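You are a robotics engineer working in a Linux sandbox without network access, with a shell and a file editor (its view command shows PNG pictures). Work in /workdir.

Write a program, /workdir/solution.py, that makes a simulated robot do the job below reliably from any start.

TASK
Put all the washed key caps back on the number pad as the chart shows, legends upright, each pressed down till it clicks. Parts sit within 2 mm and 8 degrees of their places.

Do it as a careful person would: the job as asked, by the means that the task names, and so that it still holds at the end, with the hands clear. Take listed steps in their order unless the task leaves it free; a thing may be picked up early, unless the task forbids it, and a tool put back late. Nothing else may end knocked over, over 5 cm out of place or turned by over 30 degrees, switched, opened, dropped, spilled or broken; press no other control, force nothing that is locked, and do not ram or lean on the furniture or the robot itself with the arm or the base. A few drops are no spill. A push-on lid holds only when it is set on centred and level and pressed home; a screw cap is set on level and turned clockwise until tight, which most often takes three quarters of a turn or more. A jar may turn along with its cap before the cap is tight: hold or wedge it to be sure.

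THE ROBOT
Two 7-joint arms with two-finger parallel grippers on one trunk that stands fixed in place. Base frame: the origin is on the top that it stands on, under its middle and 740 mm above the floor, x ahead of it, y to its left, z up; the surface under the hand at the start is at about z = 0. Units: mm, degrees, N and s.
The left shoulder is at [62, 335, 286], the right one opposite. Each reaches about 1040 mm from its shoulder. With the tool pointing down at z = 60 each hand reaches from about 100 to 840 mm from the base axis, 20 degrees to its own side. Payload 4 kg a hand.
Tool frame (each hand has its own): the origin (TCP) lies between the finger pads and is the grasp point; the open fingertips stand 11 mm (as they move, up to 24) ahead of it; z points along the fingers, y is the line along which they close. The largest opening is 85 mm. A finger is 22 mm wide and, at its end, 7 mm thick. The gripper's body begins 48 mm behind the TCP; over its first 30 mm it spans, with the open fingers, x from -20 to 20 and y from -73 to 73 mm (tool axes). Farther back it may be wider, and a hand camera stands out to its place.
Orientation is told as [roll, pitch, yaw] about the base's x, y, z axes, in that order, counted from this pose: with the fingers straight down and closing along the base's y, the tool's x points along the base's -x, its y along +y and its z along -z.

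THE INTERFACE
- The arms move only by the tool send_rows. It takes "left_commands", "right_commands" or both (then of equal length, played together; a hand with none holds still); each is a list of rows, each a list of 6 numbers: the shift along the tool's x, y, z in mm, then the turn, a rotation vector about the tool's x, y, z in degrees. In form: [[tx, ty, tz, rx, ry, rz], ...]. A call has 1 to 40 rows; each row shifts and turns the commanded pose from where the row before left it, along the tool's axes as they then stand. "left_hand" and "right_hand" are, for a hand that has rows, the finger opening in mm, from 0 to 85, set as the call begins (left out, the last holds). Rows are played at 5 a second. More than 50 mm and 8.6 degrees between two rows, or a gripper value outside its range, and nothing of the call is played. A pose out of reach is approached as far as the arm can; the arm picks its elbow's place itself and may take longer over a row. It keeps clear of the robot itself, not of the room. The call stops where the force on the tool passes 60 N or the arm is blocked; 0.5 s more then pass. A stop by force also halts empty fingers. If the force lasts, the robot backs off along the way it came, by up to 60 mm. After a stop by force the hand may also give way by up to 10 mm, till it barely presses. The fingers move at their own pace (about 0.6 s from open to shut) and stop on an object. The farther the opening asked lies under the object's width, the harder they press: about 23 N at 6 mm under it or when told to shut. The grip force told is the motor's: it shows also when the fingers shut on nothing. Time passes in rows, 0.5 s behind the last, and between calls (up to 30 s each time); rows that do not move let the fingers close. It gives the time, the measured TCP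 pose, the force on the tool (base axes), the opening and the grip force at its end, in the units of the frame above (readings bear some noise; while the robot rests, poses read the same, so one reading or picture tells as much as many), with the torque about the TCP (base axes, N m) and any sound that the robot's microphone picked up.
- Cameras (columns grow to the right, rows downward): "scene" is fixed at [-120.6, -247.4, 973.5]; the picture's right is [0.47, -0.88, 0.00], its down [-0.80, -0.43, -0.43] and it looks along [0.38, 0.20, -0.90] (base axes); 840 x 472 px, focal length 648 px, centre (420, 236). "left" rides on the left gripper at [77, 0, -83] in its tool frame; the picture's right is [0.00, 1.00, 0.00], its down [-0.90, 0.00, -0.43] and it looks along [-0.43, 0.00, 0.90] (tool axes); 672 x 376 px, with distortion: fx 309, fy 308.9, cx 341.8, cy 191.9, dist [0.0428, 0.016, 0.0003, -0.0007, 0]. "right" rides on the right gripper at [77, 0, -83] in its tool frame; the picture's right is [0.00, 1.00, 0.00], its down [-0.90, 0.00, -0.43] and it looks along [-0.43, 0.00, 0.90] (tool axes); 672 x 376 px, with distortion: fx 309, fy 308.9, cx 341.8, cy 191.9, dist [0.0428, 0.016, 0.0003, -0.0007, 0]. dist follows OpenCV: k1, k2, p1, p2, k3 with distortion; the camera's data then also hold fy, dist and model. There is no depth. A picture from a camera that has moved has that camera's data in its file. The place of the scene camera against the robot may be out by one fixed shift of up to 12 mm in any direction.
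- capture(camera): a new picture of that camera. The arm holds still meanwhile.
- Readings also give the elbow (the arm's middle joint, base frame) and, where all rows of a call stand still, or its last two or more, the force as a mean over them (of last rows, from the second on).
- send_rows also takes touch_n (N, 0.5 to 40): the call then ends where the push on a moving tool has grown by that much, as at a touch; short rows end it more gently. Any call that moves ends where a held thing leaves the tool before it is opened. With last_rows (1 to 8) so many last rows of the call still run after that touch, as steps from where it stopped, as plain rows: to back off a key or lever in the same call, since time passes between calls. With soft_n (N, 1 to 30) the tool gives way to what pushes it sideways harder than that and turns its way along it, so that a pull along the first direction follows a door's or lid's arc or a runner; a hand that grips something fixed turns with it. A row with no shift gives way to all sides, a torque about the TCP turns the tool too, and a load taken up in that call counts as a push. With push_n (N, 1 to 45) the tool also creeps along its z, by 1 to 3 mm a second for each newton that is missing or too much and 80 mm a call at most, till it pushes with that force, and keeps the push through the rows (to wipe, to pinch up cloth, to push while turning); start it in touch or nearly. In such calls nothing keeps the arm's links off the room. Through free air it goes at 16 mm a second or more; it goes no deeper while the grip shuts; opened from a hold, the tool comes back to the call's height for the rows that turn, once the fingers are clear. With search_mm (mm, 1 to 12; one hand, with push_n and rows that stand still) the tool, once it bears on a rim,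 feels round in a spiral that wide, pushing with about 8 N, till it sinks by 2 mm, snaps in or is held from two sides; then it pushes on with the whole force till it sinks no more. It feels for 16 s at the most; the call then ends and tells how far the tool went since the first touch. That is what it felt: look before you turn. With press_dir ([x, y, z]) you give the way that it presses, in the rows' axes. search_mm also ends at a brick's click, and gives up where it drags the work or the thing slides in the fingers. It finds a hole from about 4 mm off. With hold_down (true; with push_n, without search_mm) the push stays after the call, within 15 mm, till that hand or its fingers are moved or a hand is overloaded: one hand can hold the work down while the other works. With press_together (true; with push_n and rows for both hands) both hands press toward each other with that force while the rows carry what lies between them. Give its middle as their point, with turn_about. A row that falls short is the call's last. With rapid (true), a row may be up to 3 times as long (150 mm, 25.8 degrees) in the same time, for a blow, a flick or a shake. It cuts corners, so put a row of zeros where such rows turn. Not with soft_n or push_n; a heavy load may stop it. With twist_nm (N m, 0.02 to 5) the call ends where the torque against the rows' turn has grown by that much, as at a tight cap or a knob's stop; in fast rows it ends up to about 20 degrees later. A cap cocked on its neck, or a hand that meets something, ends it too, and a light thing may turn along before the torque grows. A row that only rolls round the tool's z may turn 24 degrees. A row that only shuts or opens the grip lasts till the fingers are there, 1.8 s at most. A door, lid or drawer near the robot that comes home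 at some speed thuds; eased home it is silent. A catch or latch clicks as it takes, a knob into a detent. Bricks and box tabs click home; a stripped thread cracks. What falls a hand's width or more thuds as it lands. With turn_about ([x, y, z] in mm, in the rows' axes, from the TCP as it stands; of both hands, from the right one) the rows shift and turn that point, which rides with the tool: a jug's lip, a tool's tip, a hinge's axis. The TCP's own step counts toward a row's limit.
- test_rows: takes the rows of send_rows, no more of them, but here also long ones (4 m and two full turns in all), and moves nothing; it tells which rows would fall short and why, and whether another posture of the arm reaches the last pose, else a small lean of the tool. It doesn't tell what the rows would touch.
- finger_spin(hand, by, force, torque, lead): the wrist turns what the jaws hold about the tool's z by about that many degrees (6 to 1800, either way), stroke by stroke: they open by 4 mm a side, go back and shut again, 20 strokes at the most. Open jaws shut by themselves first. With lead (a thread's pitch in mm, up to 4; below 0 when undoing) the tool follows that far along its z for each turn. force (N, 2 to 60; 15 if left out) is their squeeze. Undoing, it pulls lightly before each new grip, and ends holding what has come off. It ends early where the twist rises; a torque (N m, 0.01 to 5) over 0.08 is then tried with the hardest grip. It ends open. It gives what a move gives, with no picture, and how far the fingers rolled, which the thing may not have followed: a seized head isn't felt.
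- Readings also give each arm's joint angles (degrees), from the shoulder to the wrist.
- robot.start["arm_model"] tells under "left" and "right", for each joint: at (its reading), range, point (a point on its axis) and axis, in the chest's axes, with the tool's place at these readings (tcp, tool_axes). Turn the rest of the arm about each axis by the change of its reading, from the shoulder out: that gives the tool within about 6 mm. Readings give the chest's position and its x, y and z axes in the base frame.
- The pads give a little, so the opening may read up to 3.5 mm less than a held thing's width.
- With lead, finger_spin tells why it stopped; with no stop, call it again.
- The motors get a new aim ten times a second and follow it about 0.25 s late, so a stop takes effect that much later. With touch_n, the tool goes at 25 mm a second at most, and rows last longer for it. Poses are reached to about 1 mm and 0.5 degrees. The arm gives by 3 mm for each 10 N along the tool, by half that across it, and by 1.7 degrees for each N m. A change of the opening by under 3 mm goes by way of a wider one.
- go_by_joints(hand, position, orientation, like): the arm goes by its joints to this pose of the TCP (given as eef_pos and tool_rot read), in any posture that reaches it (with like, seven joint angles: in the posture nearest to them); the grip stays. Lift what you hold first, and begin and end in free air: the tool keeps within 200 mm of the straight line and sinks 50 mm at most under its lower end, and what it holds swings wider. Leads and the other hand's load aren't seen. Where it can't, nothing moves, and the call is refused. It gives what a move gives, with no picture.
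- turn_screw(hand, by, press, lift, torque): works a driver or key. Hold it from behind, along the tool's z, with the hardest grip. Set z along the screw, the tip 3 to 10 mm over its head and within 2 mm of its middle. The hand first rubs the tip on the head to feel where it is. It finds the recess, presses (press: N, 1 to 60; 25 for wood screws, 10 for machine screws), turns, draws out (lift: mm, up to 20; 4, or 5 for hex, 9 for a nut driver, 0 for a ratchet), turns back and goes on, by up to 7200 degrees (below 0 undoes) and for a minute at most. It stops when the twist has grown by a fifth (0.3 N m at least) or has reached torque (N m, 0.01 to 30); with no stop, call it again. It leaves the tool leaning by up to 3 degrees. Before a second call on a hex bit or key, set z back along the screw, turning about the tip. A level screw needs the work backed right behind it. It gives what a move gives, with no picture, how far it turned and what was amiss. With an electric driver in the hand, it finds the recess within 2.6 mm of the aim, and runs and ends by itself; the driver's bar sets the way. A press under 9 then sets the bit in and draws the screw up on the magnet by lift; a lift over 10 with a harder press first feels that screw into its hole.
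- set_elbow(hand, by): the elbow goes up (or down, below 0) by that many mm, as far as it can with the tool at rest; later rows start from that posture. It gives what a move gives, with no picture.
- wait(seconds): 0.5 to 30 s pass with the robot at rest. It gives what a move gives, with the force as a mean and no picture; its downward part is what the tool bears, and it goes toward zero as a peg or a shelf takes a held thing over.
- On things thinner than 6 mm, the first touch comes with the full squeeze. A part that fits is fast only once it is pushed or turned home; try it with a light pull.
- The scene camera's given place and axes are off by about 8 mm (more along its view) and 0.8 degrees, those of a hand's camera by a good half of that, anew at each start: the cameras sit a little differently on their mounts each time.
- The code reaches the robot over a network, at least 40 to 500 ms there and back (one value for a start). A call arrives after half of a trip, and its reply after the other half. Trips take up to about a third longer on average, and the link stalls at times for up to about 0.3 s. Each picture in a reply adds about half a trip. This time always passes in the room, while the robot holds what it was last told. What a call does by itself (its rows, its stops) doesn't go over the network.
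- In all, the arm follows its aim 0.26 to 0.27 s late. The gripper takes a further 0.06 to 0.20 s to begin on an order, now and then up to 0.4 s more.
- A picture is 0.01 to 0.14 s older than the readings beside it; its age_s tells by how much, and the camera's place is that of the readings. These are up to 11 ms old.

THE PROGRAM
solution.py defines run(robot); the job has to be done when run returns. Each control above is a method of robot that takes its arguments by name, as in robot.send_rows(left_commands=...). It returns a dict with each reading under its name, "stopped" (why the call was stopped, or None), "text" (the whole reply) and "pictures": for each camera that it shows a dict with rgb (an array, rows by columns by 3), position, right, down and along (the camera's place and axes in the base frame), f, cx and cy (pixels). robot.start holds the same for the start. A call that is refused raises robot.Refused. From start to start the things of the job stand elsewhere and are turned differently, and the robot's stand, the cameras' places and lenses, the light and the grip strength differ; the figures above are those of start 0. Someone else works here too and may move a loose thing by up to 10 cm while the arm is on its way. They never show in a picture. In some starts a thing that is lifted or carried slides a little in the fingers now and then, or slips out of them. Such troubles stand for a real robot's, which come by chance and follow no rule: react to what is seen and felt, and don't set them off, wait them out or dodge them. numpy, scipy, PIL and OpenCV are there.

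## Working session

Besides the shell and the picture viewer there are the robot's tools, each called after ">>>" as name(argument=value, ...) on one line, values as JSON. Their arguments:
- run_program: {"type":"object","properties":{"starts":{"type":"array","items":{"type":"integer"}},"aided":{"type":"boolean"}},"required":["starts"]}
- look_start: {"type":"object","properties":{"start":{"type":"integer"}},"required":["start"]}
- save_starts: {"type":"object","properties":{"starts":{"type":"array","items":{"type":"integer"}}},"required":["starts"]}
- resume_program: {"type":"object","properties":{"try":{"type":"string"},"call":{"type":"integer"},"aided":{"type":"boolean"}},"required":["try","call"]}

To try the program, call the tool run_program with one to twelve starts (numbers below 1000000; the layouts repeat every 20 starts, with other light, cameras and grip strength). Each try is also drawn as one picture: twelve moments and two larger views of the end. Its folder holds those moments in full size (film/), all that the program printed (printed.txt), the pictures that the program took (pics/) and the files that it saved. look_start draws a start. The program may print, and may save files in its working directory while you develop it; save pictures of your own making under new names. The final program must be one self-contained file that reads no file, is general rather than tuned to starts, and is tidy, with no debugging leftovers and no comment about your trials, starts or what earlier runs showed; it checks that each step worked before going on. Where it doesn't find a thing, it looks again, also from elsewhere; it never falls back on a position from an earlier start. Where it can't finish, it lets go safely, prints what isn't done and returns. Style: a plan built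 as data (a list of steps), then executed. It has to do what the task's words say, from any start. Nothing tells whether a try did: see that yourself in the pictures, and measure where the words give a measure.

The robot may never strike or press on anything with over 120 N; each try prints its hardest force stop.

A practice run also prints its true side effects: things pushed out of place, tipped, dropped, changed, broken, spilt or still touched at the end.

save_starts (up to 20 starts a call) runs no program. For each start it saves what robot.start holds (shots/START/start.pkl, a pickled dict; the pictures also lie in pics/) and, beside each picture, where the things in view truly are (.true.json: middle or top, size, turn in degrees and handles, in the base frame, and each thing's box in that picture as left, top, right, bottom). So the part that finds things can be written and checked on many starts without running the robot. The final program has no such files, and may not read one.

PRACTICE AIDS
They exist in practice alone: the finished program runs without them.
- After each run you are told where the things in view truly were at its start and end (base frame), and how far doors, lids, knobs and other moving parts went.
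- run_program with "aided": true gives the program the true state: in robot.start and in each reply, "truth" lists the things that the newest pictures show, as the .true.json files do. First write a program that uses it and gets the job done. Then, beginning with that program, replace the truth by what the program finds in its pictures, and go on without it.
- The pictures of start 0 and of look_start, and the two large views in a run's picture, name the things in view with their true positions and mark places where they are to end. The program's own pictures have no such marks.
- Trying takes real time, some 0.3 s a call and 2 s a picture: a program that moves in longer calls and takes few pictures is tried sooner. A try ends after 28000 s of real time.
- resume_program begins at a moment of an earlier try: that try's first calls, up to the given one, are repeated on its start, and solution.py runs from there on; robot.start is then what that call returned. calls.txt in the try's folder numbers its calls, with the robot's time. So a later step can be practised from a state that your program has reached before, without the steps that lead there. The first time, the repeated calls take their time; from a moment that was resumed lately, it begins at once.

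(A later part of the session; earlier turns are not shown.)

>>> run_program(starts=[200,204,206,215,219,301,316,317,308,313,123,130], aided=true)

```text
start 200: the program ran to its end; ended at 4652 s after 1613 calls; force stops 0; side effects: none; picture: runs/029_start200/film.png
truly, at the start (base frame, mm): lock key cap middle [105.0, 36.0, 9.0], turned 56.0 degrees; slash key cap middle [110.0, -136.0, 9.0], turned -129.0 degrees; back key cap middle [221.0, -13.0, 14.0], turned -24.0 degrees; seven key cap middle [404.0, -17.0, 9.0], turned 42.0 degrees; eight key cap middle [145.0, 41.0, 9.0], turned 7.0 degrees; nine key cap middle [137.0, -31.0, 9.0], turned -173.0 degrees; minus key cap middle [450.0, 84.0, 9.0], turned 89.0 degrees; four key cap middle [164.0, 6.0, 9.0], turned 3.0 degrees; five key cap middle [179.0, -136.0, 9.0], turned -144.0 degrees; six key cap middle [487.0, 106.0, 9.0], turned 156.0 degrees; one key cap middle [405.0, -220.0, 9.0], turned -105.0 degrees; two key cap middle [186.0, -276.0, 9.0], turned 20.0 degrees; three key cap middle [195.0, -81.0, 9.0], turned -169.0 degrees; enter key cap middle [363.0, -404.0, 9.0], turned 96.0 degrees; zero key cap middle [409.0, -161.0, 9.0], turned 13.0 degrees; point key cap middle [164.0, 145.0, 9.0], turned -134.0 degrees
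truly, at the end (base frame, mm): lock key cap middle [339.0, -83.0, 17.0], turned -90.0 degrees; slash key cap middle [339.0, -102.0, 17.0], turned -89.0 degrees; star key cap middle [339.0, -121.0, 17.0], turned -90.0 degrees; back key cap middle [339.0, -140.0, 17.0], turned -90.0 degrees; seven key cap middle [320.0, -83.0, 17.0], turned -90.0 degrees; eight key cap middle [320.0, -102.0, 17.0], turned -90.0 degrees; nine key cap middle [320.0, -121.0, 17.0], turned -90.0 degrees; minus key cap middle [320.0, -140.0, 17.0], turned -90.0 degrees; four key cap middle [301.0, -83.0, 17.0], turned -90.0 degrees; five key cap middle [272.0, -249.0, 22.0], turned -90.0 degrees; six key cap middle [301.0, -121.0, 17.0], turned -90.0 degrees; plus key cap middle [301.0, -102.0, 17.0], turned -180.0 degrees; one key cap middle [282.0, -83.0, 17.0], turned -90.0 degrees; two key cap middle [282.0, -102.0, 17.0], turned -90.0 degrees; three key cap middle [282.0, -121.0, 17.0], turned -90.0 degrees; enter key cap middle [273.0, -140.0, 17.0], turned -90.0 degrees
Trouble in the step insert: dropped on purpose.
Trouble in the step insert: dropped on purpose.
These seats don't look right: 1, 2, 3, 5
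Trouble in the step insert: the cap isn't where it was.
Trouble in the step insert: dropped on purpose.
These seats don't look right: 5
These seats don't look right: 5
Trouble in the step insert: dropped on purpose.
These seats don't look right: 9
Trouble in the step insert: dropped on purpose.
These seats don't look right: 5
There is no room yet to grip the cap +.
These seats don't look right: 5
There is no room yet to grip the cap +.
These seats don't look right: 5
There is no room yet to grip the cap +.
These seats don't look right: 5
There is no room yet to grip the cap +.
Trouble in the step insert: something lies over the seat.
These seats don't look right: 5
There is no room yet to grip the cap +.
These seats don't look right: 5
There is no room yet to grip the cap +.
The cap 5 waits till its seat is clear.
The cap 5 waits till its seat is clear.
These seats don't look right: 5
There is no room yet to grip the cap +.
These seats don't look right: 5
There is no room yet to grip the cap +.
Trouble in the step insert: something lies over the seat.
These seats don't look right: 5
There is no room yet to grip the cap +.
These seats don't look right: 5
There is no room yet to grip the cap +.
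The cap 5 waits till its seat is clear.
The cap 5 waits till its seat is clear.
These seats don't look right: 5
There is no room yet to grip the cap +.
These seats don't look right: 5
There is no room yet to grip the cap +.
Trouble in the step insert: something lies over the seat.
These seats don't look right: 5
There is no room yet to grip the cap +.
These seats don't look right: 5
There is no room yet to grip the cap +.
The cap 5 waits till its seat is clear.
 (most recent call last):
  File "solution.py", line 2293, in run
    try: _run(_S['spy'])
         ~~~~^^^^^^^^^^^
  File "solution.py", line 2174, in run
    execute(job, plan)
    ~~~~~~~^^^^^^^^^^^
  File "solution.py", line 2155, in execute
    further = action(*subjects) or []
              ~~~~~~^^^^^^^^^^^
  File "solution.py", line 2261, in g
    r=f(*a,**k); _S['cpu']=time.process_time()-t; _S['b']=b
  File "solution.py", line 2315, in examine
    if time.time()-_T0>3600: raise KeyError('out of time')
                             ^^^^^^^^^^^^^^^^^^^^^^^^^^^^^
KeyError: 'out of time'

start 204: the program ran to its end; ended at 2118 s after 852 calls; force stops 0; side effects: none; picture: runs/029_start204/film.png
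truly, at the start (base frame, mm): lock key cap middle [418.0, 80.0, 9.0], turned -168.0 degrees; slash key cap middle [451.0, -391.0, 9.0], turned -100.0 degrees; star key cap middle [396.0, -185.0, 9.0], turned -30.0 degrees; back key cap middle [155.0, 56.0, 9.0], turned 59.0 degrees; seven key cap middle [148.0, -120.0, 9.0], turned 69.0 degrees; eight key cap middle [414.0, 42.0, 9.0], turned 74.0 degrees; nine key cap middle [255.0, -377.0, 9.0], turned 148.0 degrees; minus key cap middle [72.0, -72.0, 9.0], turned -101.0 degrees; four key cap middle [168.0, -170.0, 9.0], turned 89.0 degrees; five key cap middle [219.0, -61.0, 9.0], turned -158.0 degrees; six key cap middle [294.0, -29.0, 14.0], turned -167.0 degrees; plus key cap middle [131.0, -294.0, 9.0], turned -178.0 degrees; one key cap middle [240.0, -169.0, 9.0], turned -179.0 degrees; two key cap middle [190.0, -134.0, 9.0], turned 78.0 degrees; three key cap middle [385.0, -382.0, 9.0], turned 18.0 degrees; enter key cap middle [109.0, -182.0, 9.0], turned -144.0 degrees
truly, at the end (base frame, mm): lock key cap middle [338.0, -83.0, 17.0], turned -89.0 degrees; slash key cap middle [338.0, -102.0, 17.0], turned -88.0 degrees; star key cap middle [339.0, -121.0, 17.0], turned -86.0 degrees; back key cap middle [340.0, -140.0, 17.0], turned -88.0 degrees; seven key cap middle [319.0, -84.0, 17.0], turned -88.0 degrees; eight key cap middle [319.0, -103.0, 17.0], turned -88.0 degrees; nine key cap middle [320.0, -122.0, 17.0], turned -89.0 degrees; minus key cap middle [321.0, -141.0, 17.0], turned -88.0 degrees; four key cap middle [300.0, -84.0, 17.0], turned -88.0 degrees; five key cap middle [300.0, -103.0, 17.0], turned -87.0 degrees; six key cap middle [301.0, -122.0, 17.0], turned -88.0 degrees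; plus key cap middle [302.0, -141.0, 17.0], turned -90.0 degrees; one key cap middle [281.0, -85.0, 17.0], turned -88.0 degrees; two key cap middle [281.0, -104.0, 17.0], turned -89.0 degrees; three key cap middle [282.0, -123.0, 17.0], turned -88.0 degrees; enter key cap middle [273.0, -142.0, 17.0], turned -88.0 degrees
Trouble in the step insert: dropped on purpose.
Trouble in the step insert: dropped on purpose.
Trouble in the step insert: dropped on purpose.
These seats don't look right: 3
Trouble in the step insert: dropped on purpose.
Trouble in the step insert: dropped on purpose.
Trouble in the step pick: the fingers didn't close on the cap.
All caps are on the pad.

start 206: the program ran to its end; ended at 2237 s after 914 calls; force stops 0; side effects: none; picture: runs/029_start206/film.png
truly, at the start (base frame, mm): lock key cap middle [110.0, 36.0, 9.0], turned -32.0 degrees; slash key cap middle [444.0, -304.0, 9.0], turned -101.0 degrees; star key cap middle [316.0, -301.0, 9.0], turned 21.0 degrees; back key cap middle [321.0, 280.0, 9.0], turned -110.0 degrees; seven key cap middle [97.0, -132.0, 9.0], turned -173.0 degrees; nine key cap middle [91.0, -49.0, 9.0], turned 59.0 degrees; minus key cap middle [431.0, 39.0, 9.0], turned 63.0 degrees; four key cap middle [405.0, 147.0, 9.0], turned 12.0 degrees; five key cap middle [416.0, -212.0, 9.0], turned -16.0 degrees; six key cap middle [436.0, 256.0, 9.0], turned -29.0 degrees; plus key cap middle [327.0, -346.0, 9.0], turned 5.0 degrees; one key cap middle [148.0, 28.0, 9.0], turned 102.0 degrees; two key cap middle [188.0, 117.0, 9.0], turned 103.0 degrees; three key cap middle [384.0, -327.0, 9.0], turned -45.0 degrees; enter key cap middle [251.0, -91.0, 14.0], turned 81.0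 degrees; zero key cap middle [158.0, -73.0, 9.0], turned -36.0 degrees
truly, at the end (base frame, mm): lock key cap middle [338.0, 22.0, 17.0], turned -91.0 degrees; slash key cap middle [338.0, 3.0, 17.0], turned -89.0 degrees; star key cap middle [338.0, -16.0, 17.0], turned -89.0 degrees; back key cap middle [338.0, -35.0, 17.0], turned -90.0 degrees; seven key cap middle [319.0, 22.0, 17.0], turned -90.0 degrees; eight key cap middle [319.0, 3.0, 17.0], turned -91.0 degrees; nine key cap middle [319.0, -16.0, 17.0], turned -90.0 degrees; minus key cap middle [319.0, -35.0, 17.0], turned -90.0 degrees; four key cap middle [300.0, 22.0, 17.0], turned -91.0 degrees; five key cap middle [300.0, 3.0, 17.0], turned -89.0 degrees; six key cap middle [300.0, -16.0, 17.0], turned -90.0 degrees; plus key cap middle [300.0, -35.0, 17.0], turned -90.0 degrees; one key cap middle [281.0, 22.0, 17.0], turned -89.0 degrees; two key cap middle [281.0, 3.0, 17.0], turned -90.0 degrees; three key cap middle [281.0, -16.0, 17.0], turned -89.0 degrees; enter key cap middle [271.0, -35.0, 17.0], turned -89.0 degrees
Trouble in the step insert: dropped on purpose.
Trouble in the step insert: dropped on purpose.
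Trouble in the step insert: dropped on purpose.
Trouble in the step insert: dropped on purpose.
Trouble in the step insert: dropped on purpose.
These seats don't look right: 6
All caps are on the pad.

start 215: the program ran to its end; ended at 2283 s after 917 calls; force stops 0; side effects: none; picture: runs/029_start215/film.png
truly, at the start (base frame, mm): lock key cap middle [219.0, -59.0, 9.0], turned 63.0 degrees; slash key cap middle [393.0, -171.0, 9.0], turned 98.0 degrees; star key cap middle [170.0, -233.0, 9.0], turned 141.0 degrees; back key cap middle [145.0, 6.0, 9.0], turned -46.0 degrees; seven key cap middle [318.0, -67.0, 9.0], turned 50.0 degrees; eight key cap middle [175.0, 171.0, 9.0], turned 42.0 degrees; nine key cap middle [394.0, -209.0, 9.0], turned -170.0 degrees; minus key cap middle [223.0, 259.0, 9.0], turned 159.0 degrees; four key cap middle [80.0, 47.0, 9.0], turned 43.0 degrees; five key cap middle [439.0, -285.0, 9.0], turned 77.0 degrees; six key cap middle [389.0, 37.0, 9.0], turned -18.0 degrees; plus key cap middle [181.0, -169.0, 9.0], turned -32.0 degrees; one key cap middle [323.0, -293.0, 9.0], turned 165.0 degrees; two key cap middle [104.0, 122.0, 9.0], turned 52.0 degrees; three key cap middle [124.0, -157.0, 9.0], turned 150.0 degrees; enter key cap middle [123.0, -218.0, 9.0], turned 140.0 degrees
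truly, at the end (base frame, mm): lock key cap middle [338.0, 20.0, 17.0], turned -91.0 degrees; slash key cap middle [338.0, 1.0, 17.0], turned -90.0 degrees; star key cap middle [338.0, -18.0, 17.0], turned -89.0 degrees; back key cap middle [338.0, -37.0, 17.0], turned -91.0 degrees; seven key cap middle [319.0, 20.0, 17.0], turned -90.0 degrees; eight key cap middle [319.0, 1.0, 17.0], turned -90.0 degrees; nine key cap middle [319.0, -18.0, 17.0], turned -90.0 degrees; minus key cap middle [319.0, -37.0, 17.0], turned -91.0 degrees; four key cap middle [300.0, 20.0, 17.0], turned -90.0 degrees; five key cap middle [300.0, 1.0, 17.0], turned -90.0 degrees; six key cap middle [300.0, -18.0, 17.0], turned -90.0 degrees; plus key cap middle [300.0, -37.0, 17.0], turned -90.0 degrees; one key cap middle [281.0, 20.0, 17.0], turned -91.0 degrees; two key cap middle [281.0, 1.0, 17.0], turned -90.0 degrees; three key cap middle [281.0, -18.0, 17.0], turned -90.0 degrees; enter key cap middle [271.0, -37.0, 17.0], turned -89.0 degrees
Trouble in the step insert: dropped on purpose.
Trouble in the step insert: dropped on purpose.
Trouble in the step insert: dropped on purpose.
These seats don't look right: /
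Trouble in the step insert: dropped on purpose.
These seats don't look right: /
Trouble in the step insert: dropped on purpose.
All caps are on the pad.

start 219: the program ran to its end; ended at 2639 s after 976 calls; force stops 0; side effects: none; picture: runs/029_start219/film.png
truly, at the start (base frame, mm): lock key cap middle [410.0, -296.0, 9.0], turned 94.0 degrees; slash key cap middle [185.0, 4.0, 9.0], turned -23.0 degrees; star key cap middle [401.0, -142.0, 9.0], turned 167.0 degrees; back key cap middle [416.0, 94.0, 9.0], turned 58.0 degrees; seven key cap middle [273.0, -450.0, 9.0], turned -175.0 degrees; eight key cap middle [211.0, -137.0, 9.0], turned 172.0 degrees; nine key cap middle [417.0, -198.0, 9.0], turned -12.0 degrees; minus key cap middle [159.0, 103.0, 9.0], turned 149.0 degrees; four key cap middle [310.0, 116.0, 9.0], turned -97.0 degrees; five key cap middle [390.0, -280.0, 9.0], turned 107.0 degrees; six key cap middle [392.0, -35.0, 9.0], turned 109.0 degrees; plus key cap middle [301.0, -222.0, 9.0], turned 17.0 degrees; one key cap middle [316.0, -454.0, 9.0], turned -138.0 degrees; two key cap middle [356.0, 112.0, 9.0], turned 140.0 degrees; enter key cap middle [145.0, -275.0, 9.0], turned -172.0 degrees; zero key cap middle [115.0, -200.0, 9.0], turned -13.0 degrees
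truly, at the end (base frame, mm): lock key cap middle [340.0, -129.0, 17.0], turned -89.0 degrees; slash key cap middle [340.0, -148.0, 17.0], turned -89.0 degrees; star key cap middle [341.0, -167.0, 17.0], turned -89.0 degrees; back key cap middle [341.0, -186.0, 17.0], turned -89.0 degrees; seven key cap middle [321.0, -129.0, 17.0], turned -89.0 degrees; eight key cap middle [321.0, -149.0, 17.0], turned -90.0 degrees; nine key cap middle [322.0, -168.0, 17.0], turned -90.0 degrees; minus key cap middle [322.0, -187.0, 17.0], turned -89.0 degrees; four key cap middle [302.0, -130.0, 17.0], turned -89.0 degrees; five key cap middle [302.0, -149.0, 17.0], turned -90.0 degrees; six key cap middle [303.0, -168.0, 17.0], turned -89.0 degrees; plus key cap middle [303.0, -187.0, 17.0], turned -89.0 degrees; one key cap middle [283.0, -130.0, 17.0], turned -89.0 degrees; two key cap middle [283.0, -149.0, 17.0], turned -89.0 degrees; three key cap middle [284.0, -168.0, 17.0], turned -88.0 degrees; enter key cap middle [274.0, -187.0, 17.0], turned -89.0 degrees
Trouble in the step insert: dropped on purpose.
Trouble in the step insert: dropped on purpose.
These seats don't look right: 5
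Trouble in the step pick: the fingers met something on their way down.
Trouble in the step insert: dropped on purpose.
Trouble in the step insert: dropped on purpose.
Trouble in the step insert: dropped on purpose.
These seats don't look right: 3
All caps are on the pad.

start 301: the program ran to its end; ended at 1925 s after 818 calls; force stops 0; side effects: none; picture: runs/029_start301/film.png
truly, at the start (base frame, mm): lock key cap middle [182.0, -16.0, 9.0], turned -29.0 degrees; slash key cap middle [143.0, -63.0, 9.0], turned 51.0 degrees; star key cap middle [207.0, -61.0, 9.0], turned -169.0 degrees; back key cap middle [388.0, 247.0, 9.0], turned -11.0 degrees; seven key cap middle [129.0, 43.0, 9.0], turned 167.0 degrees; eight key cap middle [406.0, 189.0, 9.0], turned 53.0 degrees; nine key cap middle [188.0, 151.0, 9.0], turned 122.0 degrees; minus key cap middle [325.0, 275.0, 9.0], turned 92.0 degrees; four key cap middle [197.0, 43.0, 9.0], turned 88.0 degrees; five key cap middle [393.0, -195.0, 9.0], turned -99.0 degrees; six key cap middle [393.0, 47.0, 9.0], turned -59.0 degrees; plus key cap middle [337.0, -297.0, 9.0], turned -71.0 degrees; one key cap middle [287.0, -294.0, 9.0], turned -45.0 degrees; two key cap middle [402.0, -68.0, 9.0], turned -39.0 degrees; three key cap middle [404.0, -268.0, 9.0], turned -120.0 degrees; enter key cap middle [156.0, -126.0, 9.0], turned 119.0 degrees
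truly, at the end (base frame, mm): lock key cap middle [339.0, 18.0, 17.0], turned -90.0 degrees; slash key cap middle [339.0, -1.0, 17.0], turned -91.0 degrees; star key cap middle [339.0, -20.0, 17.0], turned -90.0 degrees; back key cap middle [339.0, -39.0, 17.0], turned -90.0 degrees; seven key cap middle [320.0, 18.0, 17.0], turned -89.0 degrees; eight key cap middle [320.0, -1.0, 17.0], turned -90.0 degrees; nine key cap middle [320.0, -20.0, 17.0], turned -89.0 degrees; minus key cap middle [320.0, -39.0, 17.0], turned -91.0 degrees; four key cap middle [301.0, 18.0, 17.0], turned -90.0 degrees; five key cap middle [301.0, -1.0, 17.0], turned -91.0 degrees; six key cap middle [301.0, -20.0, 17.0], turned -90.0 degrees; plus key cap middle [301.0, -39.0, 17.0], turned -90.0 degrees; one key cap middle [282.0, 18.0, 17.0], turned -91.0 degrees; two key cap middle [282.0, -1.0, 17.0], turned -92.0 degrees; three key cap middle [282.0, -20.0, 17.0], turned -90.0 degrees; enter key cap middle [272.0, -39.0, 17.0], turned -89.0 degrees
Trouble in the step insert: dropped on purpose.
These seats don't look right: 2
Trouble in the step pick: the cap isn't where it was.
Trouble in the step insert: dropped on purpose.
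These seats don't look right: 2, 3, Del
Trouble in the step insert: dropped on purpose.
These seats don't look right: 2
Trouble in the step insert: dropped on purpose.
These seats don't look right: 3
Trouble in the step insert: dropped on purpose.
These seats don't look right: 1
All caps are on the pad.

start 316: the program ran to its end; ended at 2282 s after 877 calls; force stops 0; side effects: none; picture: runs/029_start316/film.png
truly, at the start (base frame, mm): lock key cap middle [396.0, 21.0, 9.0], turned 163.0 degrees; slash key cap middle [271.0, -288.0, 9.0], turned 62.0 degrees; star key cap middle [383.0, -308.0, 9.0], turned -80.0 degrees; back key cap middle [307.0, 270.0, 9.0], turned -154.0 degrees; seven key cap middle [429.0, -155.0, 9.0], turned -5.0 degrees; eight key cap middle [187.0, -44.0, 9.0], turned -38.0 degrees; nine key cap middle [415.0, -64.0, 9.0], turned 24.0 degrees; minus key cap middle [450.0, 180.0, 9.0], turned 165.0 degrees; four key cap middle [182.0, 200.0, 9.0], turned -20.0 degrees; five key cap middle [377.0, -349.0, 9.0], turned 6.0 degrees; six key cap middle [170.0, 260.0, 9.0], turned 27.0 degrees; plus key cap middle [113.0, 14.0, 9.0], turned 23.0 degrees; one key cap middle [200.0, -87.0, 9.0], turned -3.0 degrees; two key cap middle [417.0, 100.0, 9.0], turned -99.0 degrees; three key cap middle [135.0, -65.0, 9.0], turned 13.0 degrees; enter key cap middle [217.0, -178.0, 10.0], turned -104.0 degrees
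truly, at the end (base frame, mm): lock key cap middle [339.0, 22.0, 17.0], turned -89.0 degrees; slash key cap middle [339.0, 3.0, 17.0], turned -88.0 degrees; star key cap middle [339.0, -16.0, 17.0], turned -89.0 degrees; back key cap middle [340.0, -35.0, 17.0], turned -88.0 degrees; seven key cap middle [320.0, 21.0, 17.0], turned -88.0 degrees; eight key cap middle [320.0, 2.0, 17.0], turned -88.0 degrees; nine key cap middle [320.0, -17.0, 17.0], turned -89.0 degrees; minus key cap middle [321.0, -36.0, 17.0], turned -89.0 degrees; four key cap middle [300.0, 21.0, 17.0], turned -89.0 degrees; five key cap middle [301.0, 2.0, 17.0], turned -89.0 degrees; six key cap middle [301.0, -17.0, 17.0], turned -90.0 degrees; plus key cap middle [302.0, -36.0, 17.0], turned -89.0 degrees; one key cap middle [281.0, 20.0, 17.0], turned -89.0 degrees; two key cap middle [282.0, 1.0, 17.0], turned -89.0 degrees; three key cap middle [282.0, -18.0, 17.0], turned -89.0 degrees; enter key cap middle [273.0, -37.0, 17.0], turned -88.0 degrees
Trouble in the step insert: dropped on purpose.
Trouble in the step insert: dropped on purpose.
Trouble in the step insert: dropped on purpose.
These seats don't look right: 0, 1
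Trouble in the step insert: dropped on purpose.
These seats don't look right: 5
Trouble in the step insert: dropped on purpose.
All caps are on the pad.

start 317: the program ran to its end; ended at 2752 s after 1076 calls; force stops 0; side effects: none; picture: runs/029_start317/film.png
truly, at the start (base frame, mm): lock key cap middle [114.0, 28.0, 9.0], turned 154.0 degrees; slash key cap middle [217.0, -139.0, 9.0], turned -53.0 degrees; star key cap middle [283.0, -412.0, 9.0], turned -150.0 degrees; back key cap middle [433.0, 63.0, 9.0], turned -140.0 degrees; seven key cap middle [417.0, -139.0, 9.0], turned -11.0 degrees; eight key cap middle [147.0, -59.0, 9.0], turned -60.0 degrees; nine key cap middle [150.0, -394.0, 9.0], turned 117.0 degrees; minus key cap middle [147.0, -102.0, 9.0], turned -134.0 degrees; four key cap middle [143.0, 114.0, 9.0], turned 7.0 degrees; five key cap middle [397.0, -90.0, 9.0], turned -64.0 degrees; six key cap middle [170.0, 24.0, 9.0], turned -8.0 degrees; plus key cap middle [225.0, -430.0, 9.0], turned -176.0 degrees; one key cap middle [187.0, -64.0, 9.0], turned -153.0 degrees; two key cap middle [433.0, 137.0, 9.0], turned 43.0 degrees; three key cap middle [372.0, -306.0, 14.0], turned 137.0 degrees; enter key cap middle [93.0, -237.0, 9.0], turned 131.0 degrees
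truly, at the end (base frame, mm): lock key cap middle [338.0, -80.0, 17.0], turned -89.0 degrees; slash key cap middle [338.0, -99.0, 17.0], turned -88.0 degrees; star key cap middle [338.0, -118.0, 17.0], turned -89.0 degrees; back key cap middle [339.0, -137.0, 17.0], turned -89.0 degrees; seven key cap middle [319.0, -80.0, 17.0], turned -89.0 degrees; eight key cap middle [319.0, -99.0, 17.0], turned -89.0 degrees; nine key cap middle [319.0, -118.0, 17.0], turned -89.0 degrees; minus key cap middle [320.0, -137.0, 17.0], turned -90.0 degrees; four key cap middle [300.0, -81.0, 17.0], turned -89.0 degrees; five key cap middle [300.0, -100.0, 17.0], turned -89.0 degrees; six key cap middle [300.0, -119.0, 17.0], turned -89.0 degrees; plus key cap middle [301.0, -138.0, 17.0], turned -89.0 degrees; one key cap middle [281.0, -81.0, 17.0], turned -89.0 degrees; two key cap middle [281.0, -100.0, 17.0], turned -89.0 degrees; three key cap middle [281.0, -119.0, 17.0], turned -89.0 degrees; enter key cap middle [272.0, -138.0, 17.0], turned -89.0 degrees
Trouble in the step insert: dropped on purpose.
These seats don't look right: *, 9
Trouble in the step insert: dropped on purpose.
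Trouble in the step insert: dropped on purpose.
Trouble in the step insert: dropped on purpose.
These seats don't look right: *
Trouble in the step insert: dropped on purpose.
Trouble in the step pick: the fingers didn't close on the cap.
Trouble in the step pick: the fingers didn't close on the cap.
Trouble in the step pick: the fingers met something on their way down.
All caps are on the pad.

start 308: the program ran to its end; ended at 2199 s after 877 calls; force stops 0; side effects: none; picture: runs/029_start308/film.png
truly, at the start (base frame, mm): lock key cap middle [350.0, 36.0, 9.0], turned 122.0 degrees; slash key cap middle [278.0, -496.0, 9.0], turned -102.0 degrees; star key cap middle [362.0, -356.0, 9.0], turned -158.0 degrees; back key cap middle [71.0, 72.0, 9.0], turned -17.0 degrees; seven key cap middle [182.0, -421.0, 9.0], turned 166.0 degrees; eight key cap middle [301.0, 109.0, 9.0], turned 67.0 degrees; nine key cap middle [90.0, -161.0, 9.0], turned -161.0 degrees; minus key cap middle [358.0, -177.0, 9.0], turned -17.0 degrees; four key cap middle [141.0, 75.0, 9.0], turned -8.0 degrees; five key cap middle [119.0, -106.0, 9.0], turned -169.0 degrees; six key cap middle [350.0, -100.0, 9.0], turned 93.0 degrees; plus key cap middle [133.0, -184.0, 9.0], turned -55.0 degrees; one key cap middle [374.0, -280.0, 9.0], turned -123.0 degrees; two key cap middle [63.0, -49.0, 9.0], turned 147.0 degrees; three key cap middle [295.0, -427.0, 9.0], turned -2.0 degrees; zero key cap middle [191.0, 108.0, 9.0], turned -62.0 degrees
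truly, at the end (base frame, mm): lock key cap middle [289.0, -134.0, 17.0], turned -90.0 degrees; slash key cap middle [289.0, -153.0, 17.0], turned -89.0 degrees; star key cap middle [289.0, -172.0, 17.0], turned -90.0 degrees; back key cap middle [289.0, -191.0, 17.0], turned -90.0 degrees; seven key cap middle [270.0, -134.0, 17.0], turned -90.0 degrees; eight key cap middle [270.0, -153.0, 17.0], turned -90.0 degrees; nine key cap middle [270.0, -172.0, 17.0], turned -90.0 degrees; minus key cap middle [270.0, -191.0, 17.0], turned -89.0 degrees; four key cap middle [251.0, -134.0, 17.0], turned -90.0 degrees; five key cap middle [251.0, -153.0, 17.0], turned -90.0 degrees; six key cap middle [251.0, -172.0, 17.0], turned -90.0 degrees; plus key cap middle [251.0, -191.0, 17.0], turned -90.0 degrees; one key cap middle [232.0, -134.0, 17.0], turned -90.0 degrees; two key cap middle [232.0, -153.0, 17.0], turned -90.0 degrees; three key cap middle [232.0, -172.0, 17.0], turned -90.0 degrees; enter key cap middle [222.0, -191.0, 17.0], turned -90.0 degrees
Trouble in the step insert: dropped on purpose.
Trouble in the step insert: the right arm stopped on its way (None).
Trouble in the step insert: dropped on purpose.
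Trouble in the step insert: dropped on purpose.
These seats don't look right: 3
Trouble in the step insert: dropped on purpose.
These seats don't look right: 1, 4
All caps are on the pad.

start 313: the program ran to its end; ended at 2818 s after 1049 calls; force stops 0; side effects: none; picture: runs/029_start313/film.png
truly, at the start (base frame, mm): lock key cap middle [99.0, 104.0, 9.0], turned -2.0 degrees; slash key cap middle [212.0, -82.0, 9.0], turned -113.0 degrees; star key cap middle [321.0, -333.0, 9.0], turned 25.0 degrees; back key cap middle [199.0, 205.0, 9.0], turned -15.0 degrees; seven key cap middle [395.0, -61.0, 9.0], turned -22.0 degrees; eight key cap middle [110.0, 170.0, 9.0], turned 62.0 degrees; nine key cap middle [163.0, -154.0, 9.0], turned -30.0 degrees; minus key cap middle [157.0, 20.0, 9.0], turned -171.0 degrees; four key cap middle [155.0, -24.0, 9.0], turned -49.0 degrees; five key cap middle [329.0, -82.0, 9.0], turned 21.0 degrees; six key cap middle [142.0, 228.0, 9.0], turned -23.0 degrees; plus key cap middle [400.0, -11.0, 9.0], turned -2.0 degrees; one key cap middle [347.0, -274.0, 9.0], turned 140.0 degrees; two key cap middle [394.0, 157.0, 9.0], turned 126.0 degrees; three key cap middle [110.0, 14.0, 9.0], turned 100.0 degrees; enter key cap middle [82.0, -125.0, 9.0], turned -30.0 degrees
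truly, at the end (base frame, mm): lock key cap middle [337.0, 19.0, 17.0], turned -89.0 degrees; slash key cap middle [338.0, 0.0, 17.0], turned -88.0 degrees; star key cap middle [338.0, -19.0, 17.0], turned -89.0 degrees; back key cap middle [339.0, -38.0, 17.0], turned -88.0 degrees; seven key cap middle [318.0, 19.0, 17.0], turned -89.0 degrees; eight key cap middle [319.0, 0.0, 17.0], turned -86.0 degrees; nine key cap middle [319.0, -19.0, 17.0], turned -89.0 degrees; minus key cap middle [320.0, -38.0, 17.0], turned -88.0 degrees; four key cap middle [299.0, 18.0, 17.0], turned -89.0 degrees; five key cap middle [300.0, -1.0, 17.0], turned -88.0 degrees; six key cap middle [300.0, -20.0, 17.0], turned -88.0 degrees; plus key cap middle [301.0, -39.0, 17.0], turned -89.0 degrees; one key cap middle [280.0, 18.0, 17.0], turned -88.0 degrees; two key cap middle [281.0, -1.0, 17.0], turned -88.0 degrees; three key cap middle [281.0, -20.0, 17.0], turned -89.0 degrees; enter key cap middle [272.0, -40.0, 17.0], turned -88.0 degrees
Trouble in the step insert: dropped on purpose.
Trouble in the step insert: dropped on purpose.
These seats don't look right: *, 9
Trouble in the step insert: dropped on purpose.
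Trouble in the step insert: dropped on purpose.
Trouble in the step insert: dropped on purpose.
These seats don't look right: *, 9
These seats don't look right: /
All caps are on the pad.

start 123: the program ran to its end; ended at 4769 s after 1668 calls; force stops 0; side effects: none; picture: runs/029_start123/film.png
truly, at the start (base frame, mm): lock key cap middle [107.0, -41.0, 9.0], turned -153.0 degrees; slash key cap middle [143.0, -241.0, 9.0], turned 126.0 degrees; star key cap middle [431.0, -347.0, 9.0], turned -50.0 degrees; back key cap middle [179.0, -34.0, 9.0], turned -133.0 degrees; seven key cap middle [115.0, -191.0, 9.0], turned 116.0 degrees; eight key cap middle [397.0, 63.0, 9.0], turned 118.0 degrees; nine key cap middle [390.0, -275.0, 9.0], turned 114.0 degrees; minus key cap middle [139.0, -117.0, 9.0], turned 136.0 degrees; four key cap middle [345.0, 221.0, 9.0], turned -171.0 degrees; five key cap middle [225.0, -350.0, 9.0], turned -54.0 degrees; six key cap middle [299.0, 195.0, 9.0], turned 113.0 degrees; plus key cap middle [399.0, -219.0, 9.0], turned 97.0 degrees; one key cap middle [285.0, -349.0, 9.0], turned -130.0 degrees; two key cap middle [147.0, 21.0, 9.0], turned -4.0 degrees; three key cap middle [407.0, -164.0, 9.0], turned -126.0 degrees; enter key cap middle [396.0, -65.0, 9.0], turned 173.0 degrees
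truly, at the end (base frame, mm): lock key cap middle [334.0, -30.0, 17.0], turned -84.0 degrees; slash key cap middle [298.0, -53.0, 17.0], turned 6.0 degrees; star key cap middle [337.0, -68.0, 17.0], turned -85.0 degrees; back key cap middle [339.0, -87.0, 17.0], turned -86.0 degrees; seven key cap middle [315.0, -32.0, 17.0], turned -85.0 degrees; eight key cap middle [317.0, -51.0, 17.0], turned -85.0 degrees; nine key cap middle [319.0, -70.0, 17.0], turned -85.0 degrees; minus key cap middle [320.0, -89.0, 17.0], turned -84.0 degrees; four key cap middle [296.0, -34.0, 17.0], turned -85.0 degrees; five key cap middle [267.0, 77.0, 22.0], turned -90.0 degrees; six key cap middle [300.0, -72.0, 17.0], turned -84.0 degrees; plus key cap middle [301.0, -91.0, 17.0], turned -84.0 degrees; one key cap middle [277.0, -36.0, 17.0], turned -84.0 degrees; two key cap middle [279.0, -55.0, 17.0], turned -85.0 degrees; three key cap middle [281.0, -74.0, 17.0], turned -85.0 degrees; enter key cap middle [273.0, -94.0, 17.0], turned -85.0 degrees
p the cap /.
Trouble in the step insert: dropped on purpose.
These seats don't look right: 2, 5
These seats don't look right: 5
There is no room yet to grip the cap /.
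Trouble in the step insert: dropped on purpose.
These seats don't look right: 5
There is no room yet to grip the cap /.
These seats don't look right: 5
There is no room yet to grip the cap /.
Trouble in the step insert: something lies over the seat.
These seats don't look right: 5
There is no room yet to grip the cap /.
These seats don't look right: 5
There is no room yet to grip the cap /.
The cap 5 waits till its seat is clear.
Trouble in the step insert: the left arm stopped on its way (stopped (left hand): the held thing left the tool; the commanded pose is now the measured one).
These seats don't look right: 5
There is no room yet to grip the cap /.
These seats don't look right: 5
There is no room yet to grip the cap /.
The cap 5 waits till its seat is clear.
These seats don't look right: 5
There is no room yet to grip the cap /.
These seats don't look right: 5
There is no room yet to grip the cap /.
Trouble in the step insert: something lies over the seat.
These seats don't look right: 5
There is no room yet to grip the cap /.
These seats don't look right: 5
There is no room yet to grip the cap /.
The cap 5 waits till its seat is clear.
The cap 5 waits till its seat is clear.
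These seats don't look right: 5
There is no room yet to grip the cap /.
These seats don't look right: 5
There is no room yet to grip the cap /.
Trouble in the step insert: something lies over the seat.
These seats don't look right: 5
There is no room yet to grip the cap /.
These seats don't look right: 5
There is no room yet to grip the cap /.
The cap 5 waits till its seat is clear.
The cap 5 waits till its seat is clear.
These seats don't look right: 5
There is no room yet to grip the cap /.
These seats don't look right: 5
 (most recent call last):
  File "solution.py", line 2293, in run
    try: _run(_S['spy'])
         ~~~~^^^^^^^^^^^
  File "solution.py", line 2174, in run
    execute(job, plan)
    ~~~~~~~^^^^^^^^^^^
  File "solution.py", line 2155, in execute
    further = action(*subjects) or []
              ~~~~~~^^^^^^^^^^^
  File "solution.py", line 2261, in g
    r=f(*a,**k); _S['cpu']=time.process_time()-t; _S['b']=b
  File "solution.py", line 2315, in examine
    if time.time()-_T0>3600: raise KeyError('out of time')
                             ^^^^^^^^^^^^^^^^^^^^^^^^^^^^^
KeyError: 'out of time'

start 130: the program ran to its end; ended at 2737 s after 962 calls; force stops 1, the hardest at 60 N; side effects: none; picture: runs/029_start130/film.png
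truly, at the start (base frame, mm): lock key cap middle [193.0, 157.0, 9.0], turned 67.0 degrees; slash key cap middle [91.0, -227.0, 9.0], turned 73.0 degrees; star key cap middle [211.0, -103.0, 9.0], turned 146.0 degrees; back key cap middle [341.0, 215.0, 9.0], turned 70.0 degrees; seven key cap middle [388.0, -347.0, 9.0], turned -104.0 degrees; eight key cap middle [242.0, 211.0, 9.0], turned 30.0 degrees; nine key cap middle [182.0, 30.0, 9.0], turned -77.0 degrees; minus key cap middle [409.0, 97.0, 9.0], turned -40.0 degrees; four key cap middle [161.0, -59.0, 9.0], turned -147.0 degrees; five key cap middle [167.0, -213.0, 9.0], turned 170.0 degrees; six key cap middle [493.0, 172.0, 9.0], turned -171.0 degrees; plus key cap middle [411.0, -175.0, 9.0], turned 171.0 degrees; one key cap middle [314.0, -331.0, 9.0], turned -80.0 degrees; two key cap middle [269.0, -4.0, 9.0], turned 80.0 degrees; three key cap middle [404.0, -298.0, 9.0], turned 86.0 degrees; enter key cap middle [111.0, -58.0, 9.0], turned -31.0 degrees
truly, at the end (base frame, mm): lock key cap middle [339.0, -33.0, 17.0], turned -91.0 degrees; slash key cap middle [338.0, -52.0, 17.0], turned -91.0 degrees; star key cap middle [338.0, -71.0, 17.0], turned -91.0 degrees; back key cap middle [337.0, -90.0, 17.0], turned -91.0 degrees; seven key cap middle [320.0, -32.0, 17.0], turned -91.0 degrees; eight key cap middle [319.0, -51.0, 17.0], turned -91.0 degrees; nine key cap middle [319.0, -70.0, 17.0], turned -91.0 degrees; minus key cap middle [318.0, -89.0, 17.0], turned -91.0 degrees; four key cap middle [300.0, -32.0, 17.0], turned -91.0 degrees; five key cap middle [300.0, -51.0, 17.0], turned -91.0 degrees; six key cap middle [300.0, -70.0, 17.0], turned -91.0 degrees; plus key cap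 middle [299.0, -89.0, 17.0], turned -90.0 degrees; one key cap middle [281.0, -32.0, 17.0], turned -91.0 degrees; two key cap middle [281.0, -51.0, 17.0], turned -91.0 degrees; three key cap middle [281.0, -70.0, 17.0], turned -92.0 degrees; enter key cap middle [271.0, -89.0, 17.0], turned -90.0 degrees
Trouble in the step lay: the cap slipped out of the fingers.
Trouble in the step insert: dropped on purpose.
These seats don't look right: +
Trouble in the step insert: dropped on purpose.
These seats don't look right: 2, 5
Trouble in the step insert: the right arm stopped on its way (stopped (right hand): the held thing left the tool; the commanded pose is now the measured one).
Trouble in the step insert: dropped on purpose.
Trouble in the step insert: dropped on purpose.
These seats don't look right: 7
These seats don't look right: 7
Trouble in the step insert: dropped on purpose.
These seats don't look right: 7
Trouble in the step pick: the fingers didn't close on the cap.
Trouble in the step pick: the fingers didn't close on the cap.
All caps are on the pad.
```

```bash
cd /workdir && ls && ls parts && wc -l parts/* && cat build.sh && grep -n "passed its limit\|blocked" runs/029_start130/log.txt | head
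```

```text
__pycache__
build.sh
cal0.py
calx.pkl
core.py
devlib.py
e1.py
e10.py
e2.py
e3.py
e4.py
e5.py
e6.py
e7.py
e8.py
e9.py
embed.py
ev.sh
fits.pkl
ld.py
mains
mc.py
mc2.py
mc3.py
mktemplates.py
mont.py
parts
parts_old
pics
runs
shots
solution.py
st.py
start0
sub.py
t1.py
t10.py
t11.py
t12.py
t13.py
t14.py
t15.py
t16.py
t17.py
t18.py
t19.py
t2.py
t20.py
t21.py
t22.py
t23.py
t24.py
t25.py
t26.py
t27.py
t28.py
t29.py
t3.py
t3.txt
t30.py
t31.py
t32.py
t33.py
t34.py
t35.py
t36.py
t37.py
t38.py
t39.py
t4.py
t40.py
t41.py
t42.py
t43.py
t44.py
t45.py
t46.py
t5.py
t6.py
t7.py
t8.py
t9.py
templates.pkl
v
vers
00_head.py
05_keys.py
10_geom.py
20_view.py
40_cap.py
50_table.py
55_pad.py
60_arm.py
70_room.py
75_grip.py
80_job.py
95_data.py
    20 parts/00_head.py
    21 parts/05_keys.py
   124 parts/10_geom.py
   166 parts/20_view.py
   376 parts/40_cap.py
   109 parts/50_table.py
   204 parts/55_pad.py
   242 parts/60_arm.py
   185 parts/70_room.py
   181 parts/75_grip.py
   548 parts/80_job.py
    44 parts/95_data.py
  2220 total
#!/bin/bash
# usage: build.sh [final]
cd /workdir; cat parts/*.py mains/dev.py > core.py
if [ "$1" = final ]; then cat parts/*.py > solution.py; else cat core.py $1 > solution.py; fi; python3 -m py_compile solution.py && python3 -c "import core"; python3 -m pyflakes core.py 2>/dev/null
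true
1226:[1551]   #874 send l 3 hand=0 t=2462.7 0.6s [422.3 -34.4  35.4] [ -0.4 -10.1  15. ] F [ 0.  -1.6  5.9] gap 10.8 stopped in row 1 (left hand): the force on the tool passed its limit at 60 N (the readings are from after the stop); the commanded pose is now the measured one  stops so far: 1, the hardest at 60 N
```

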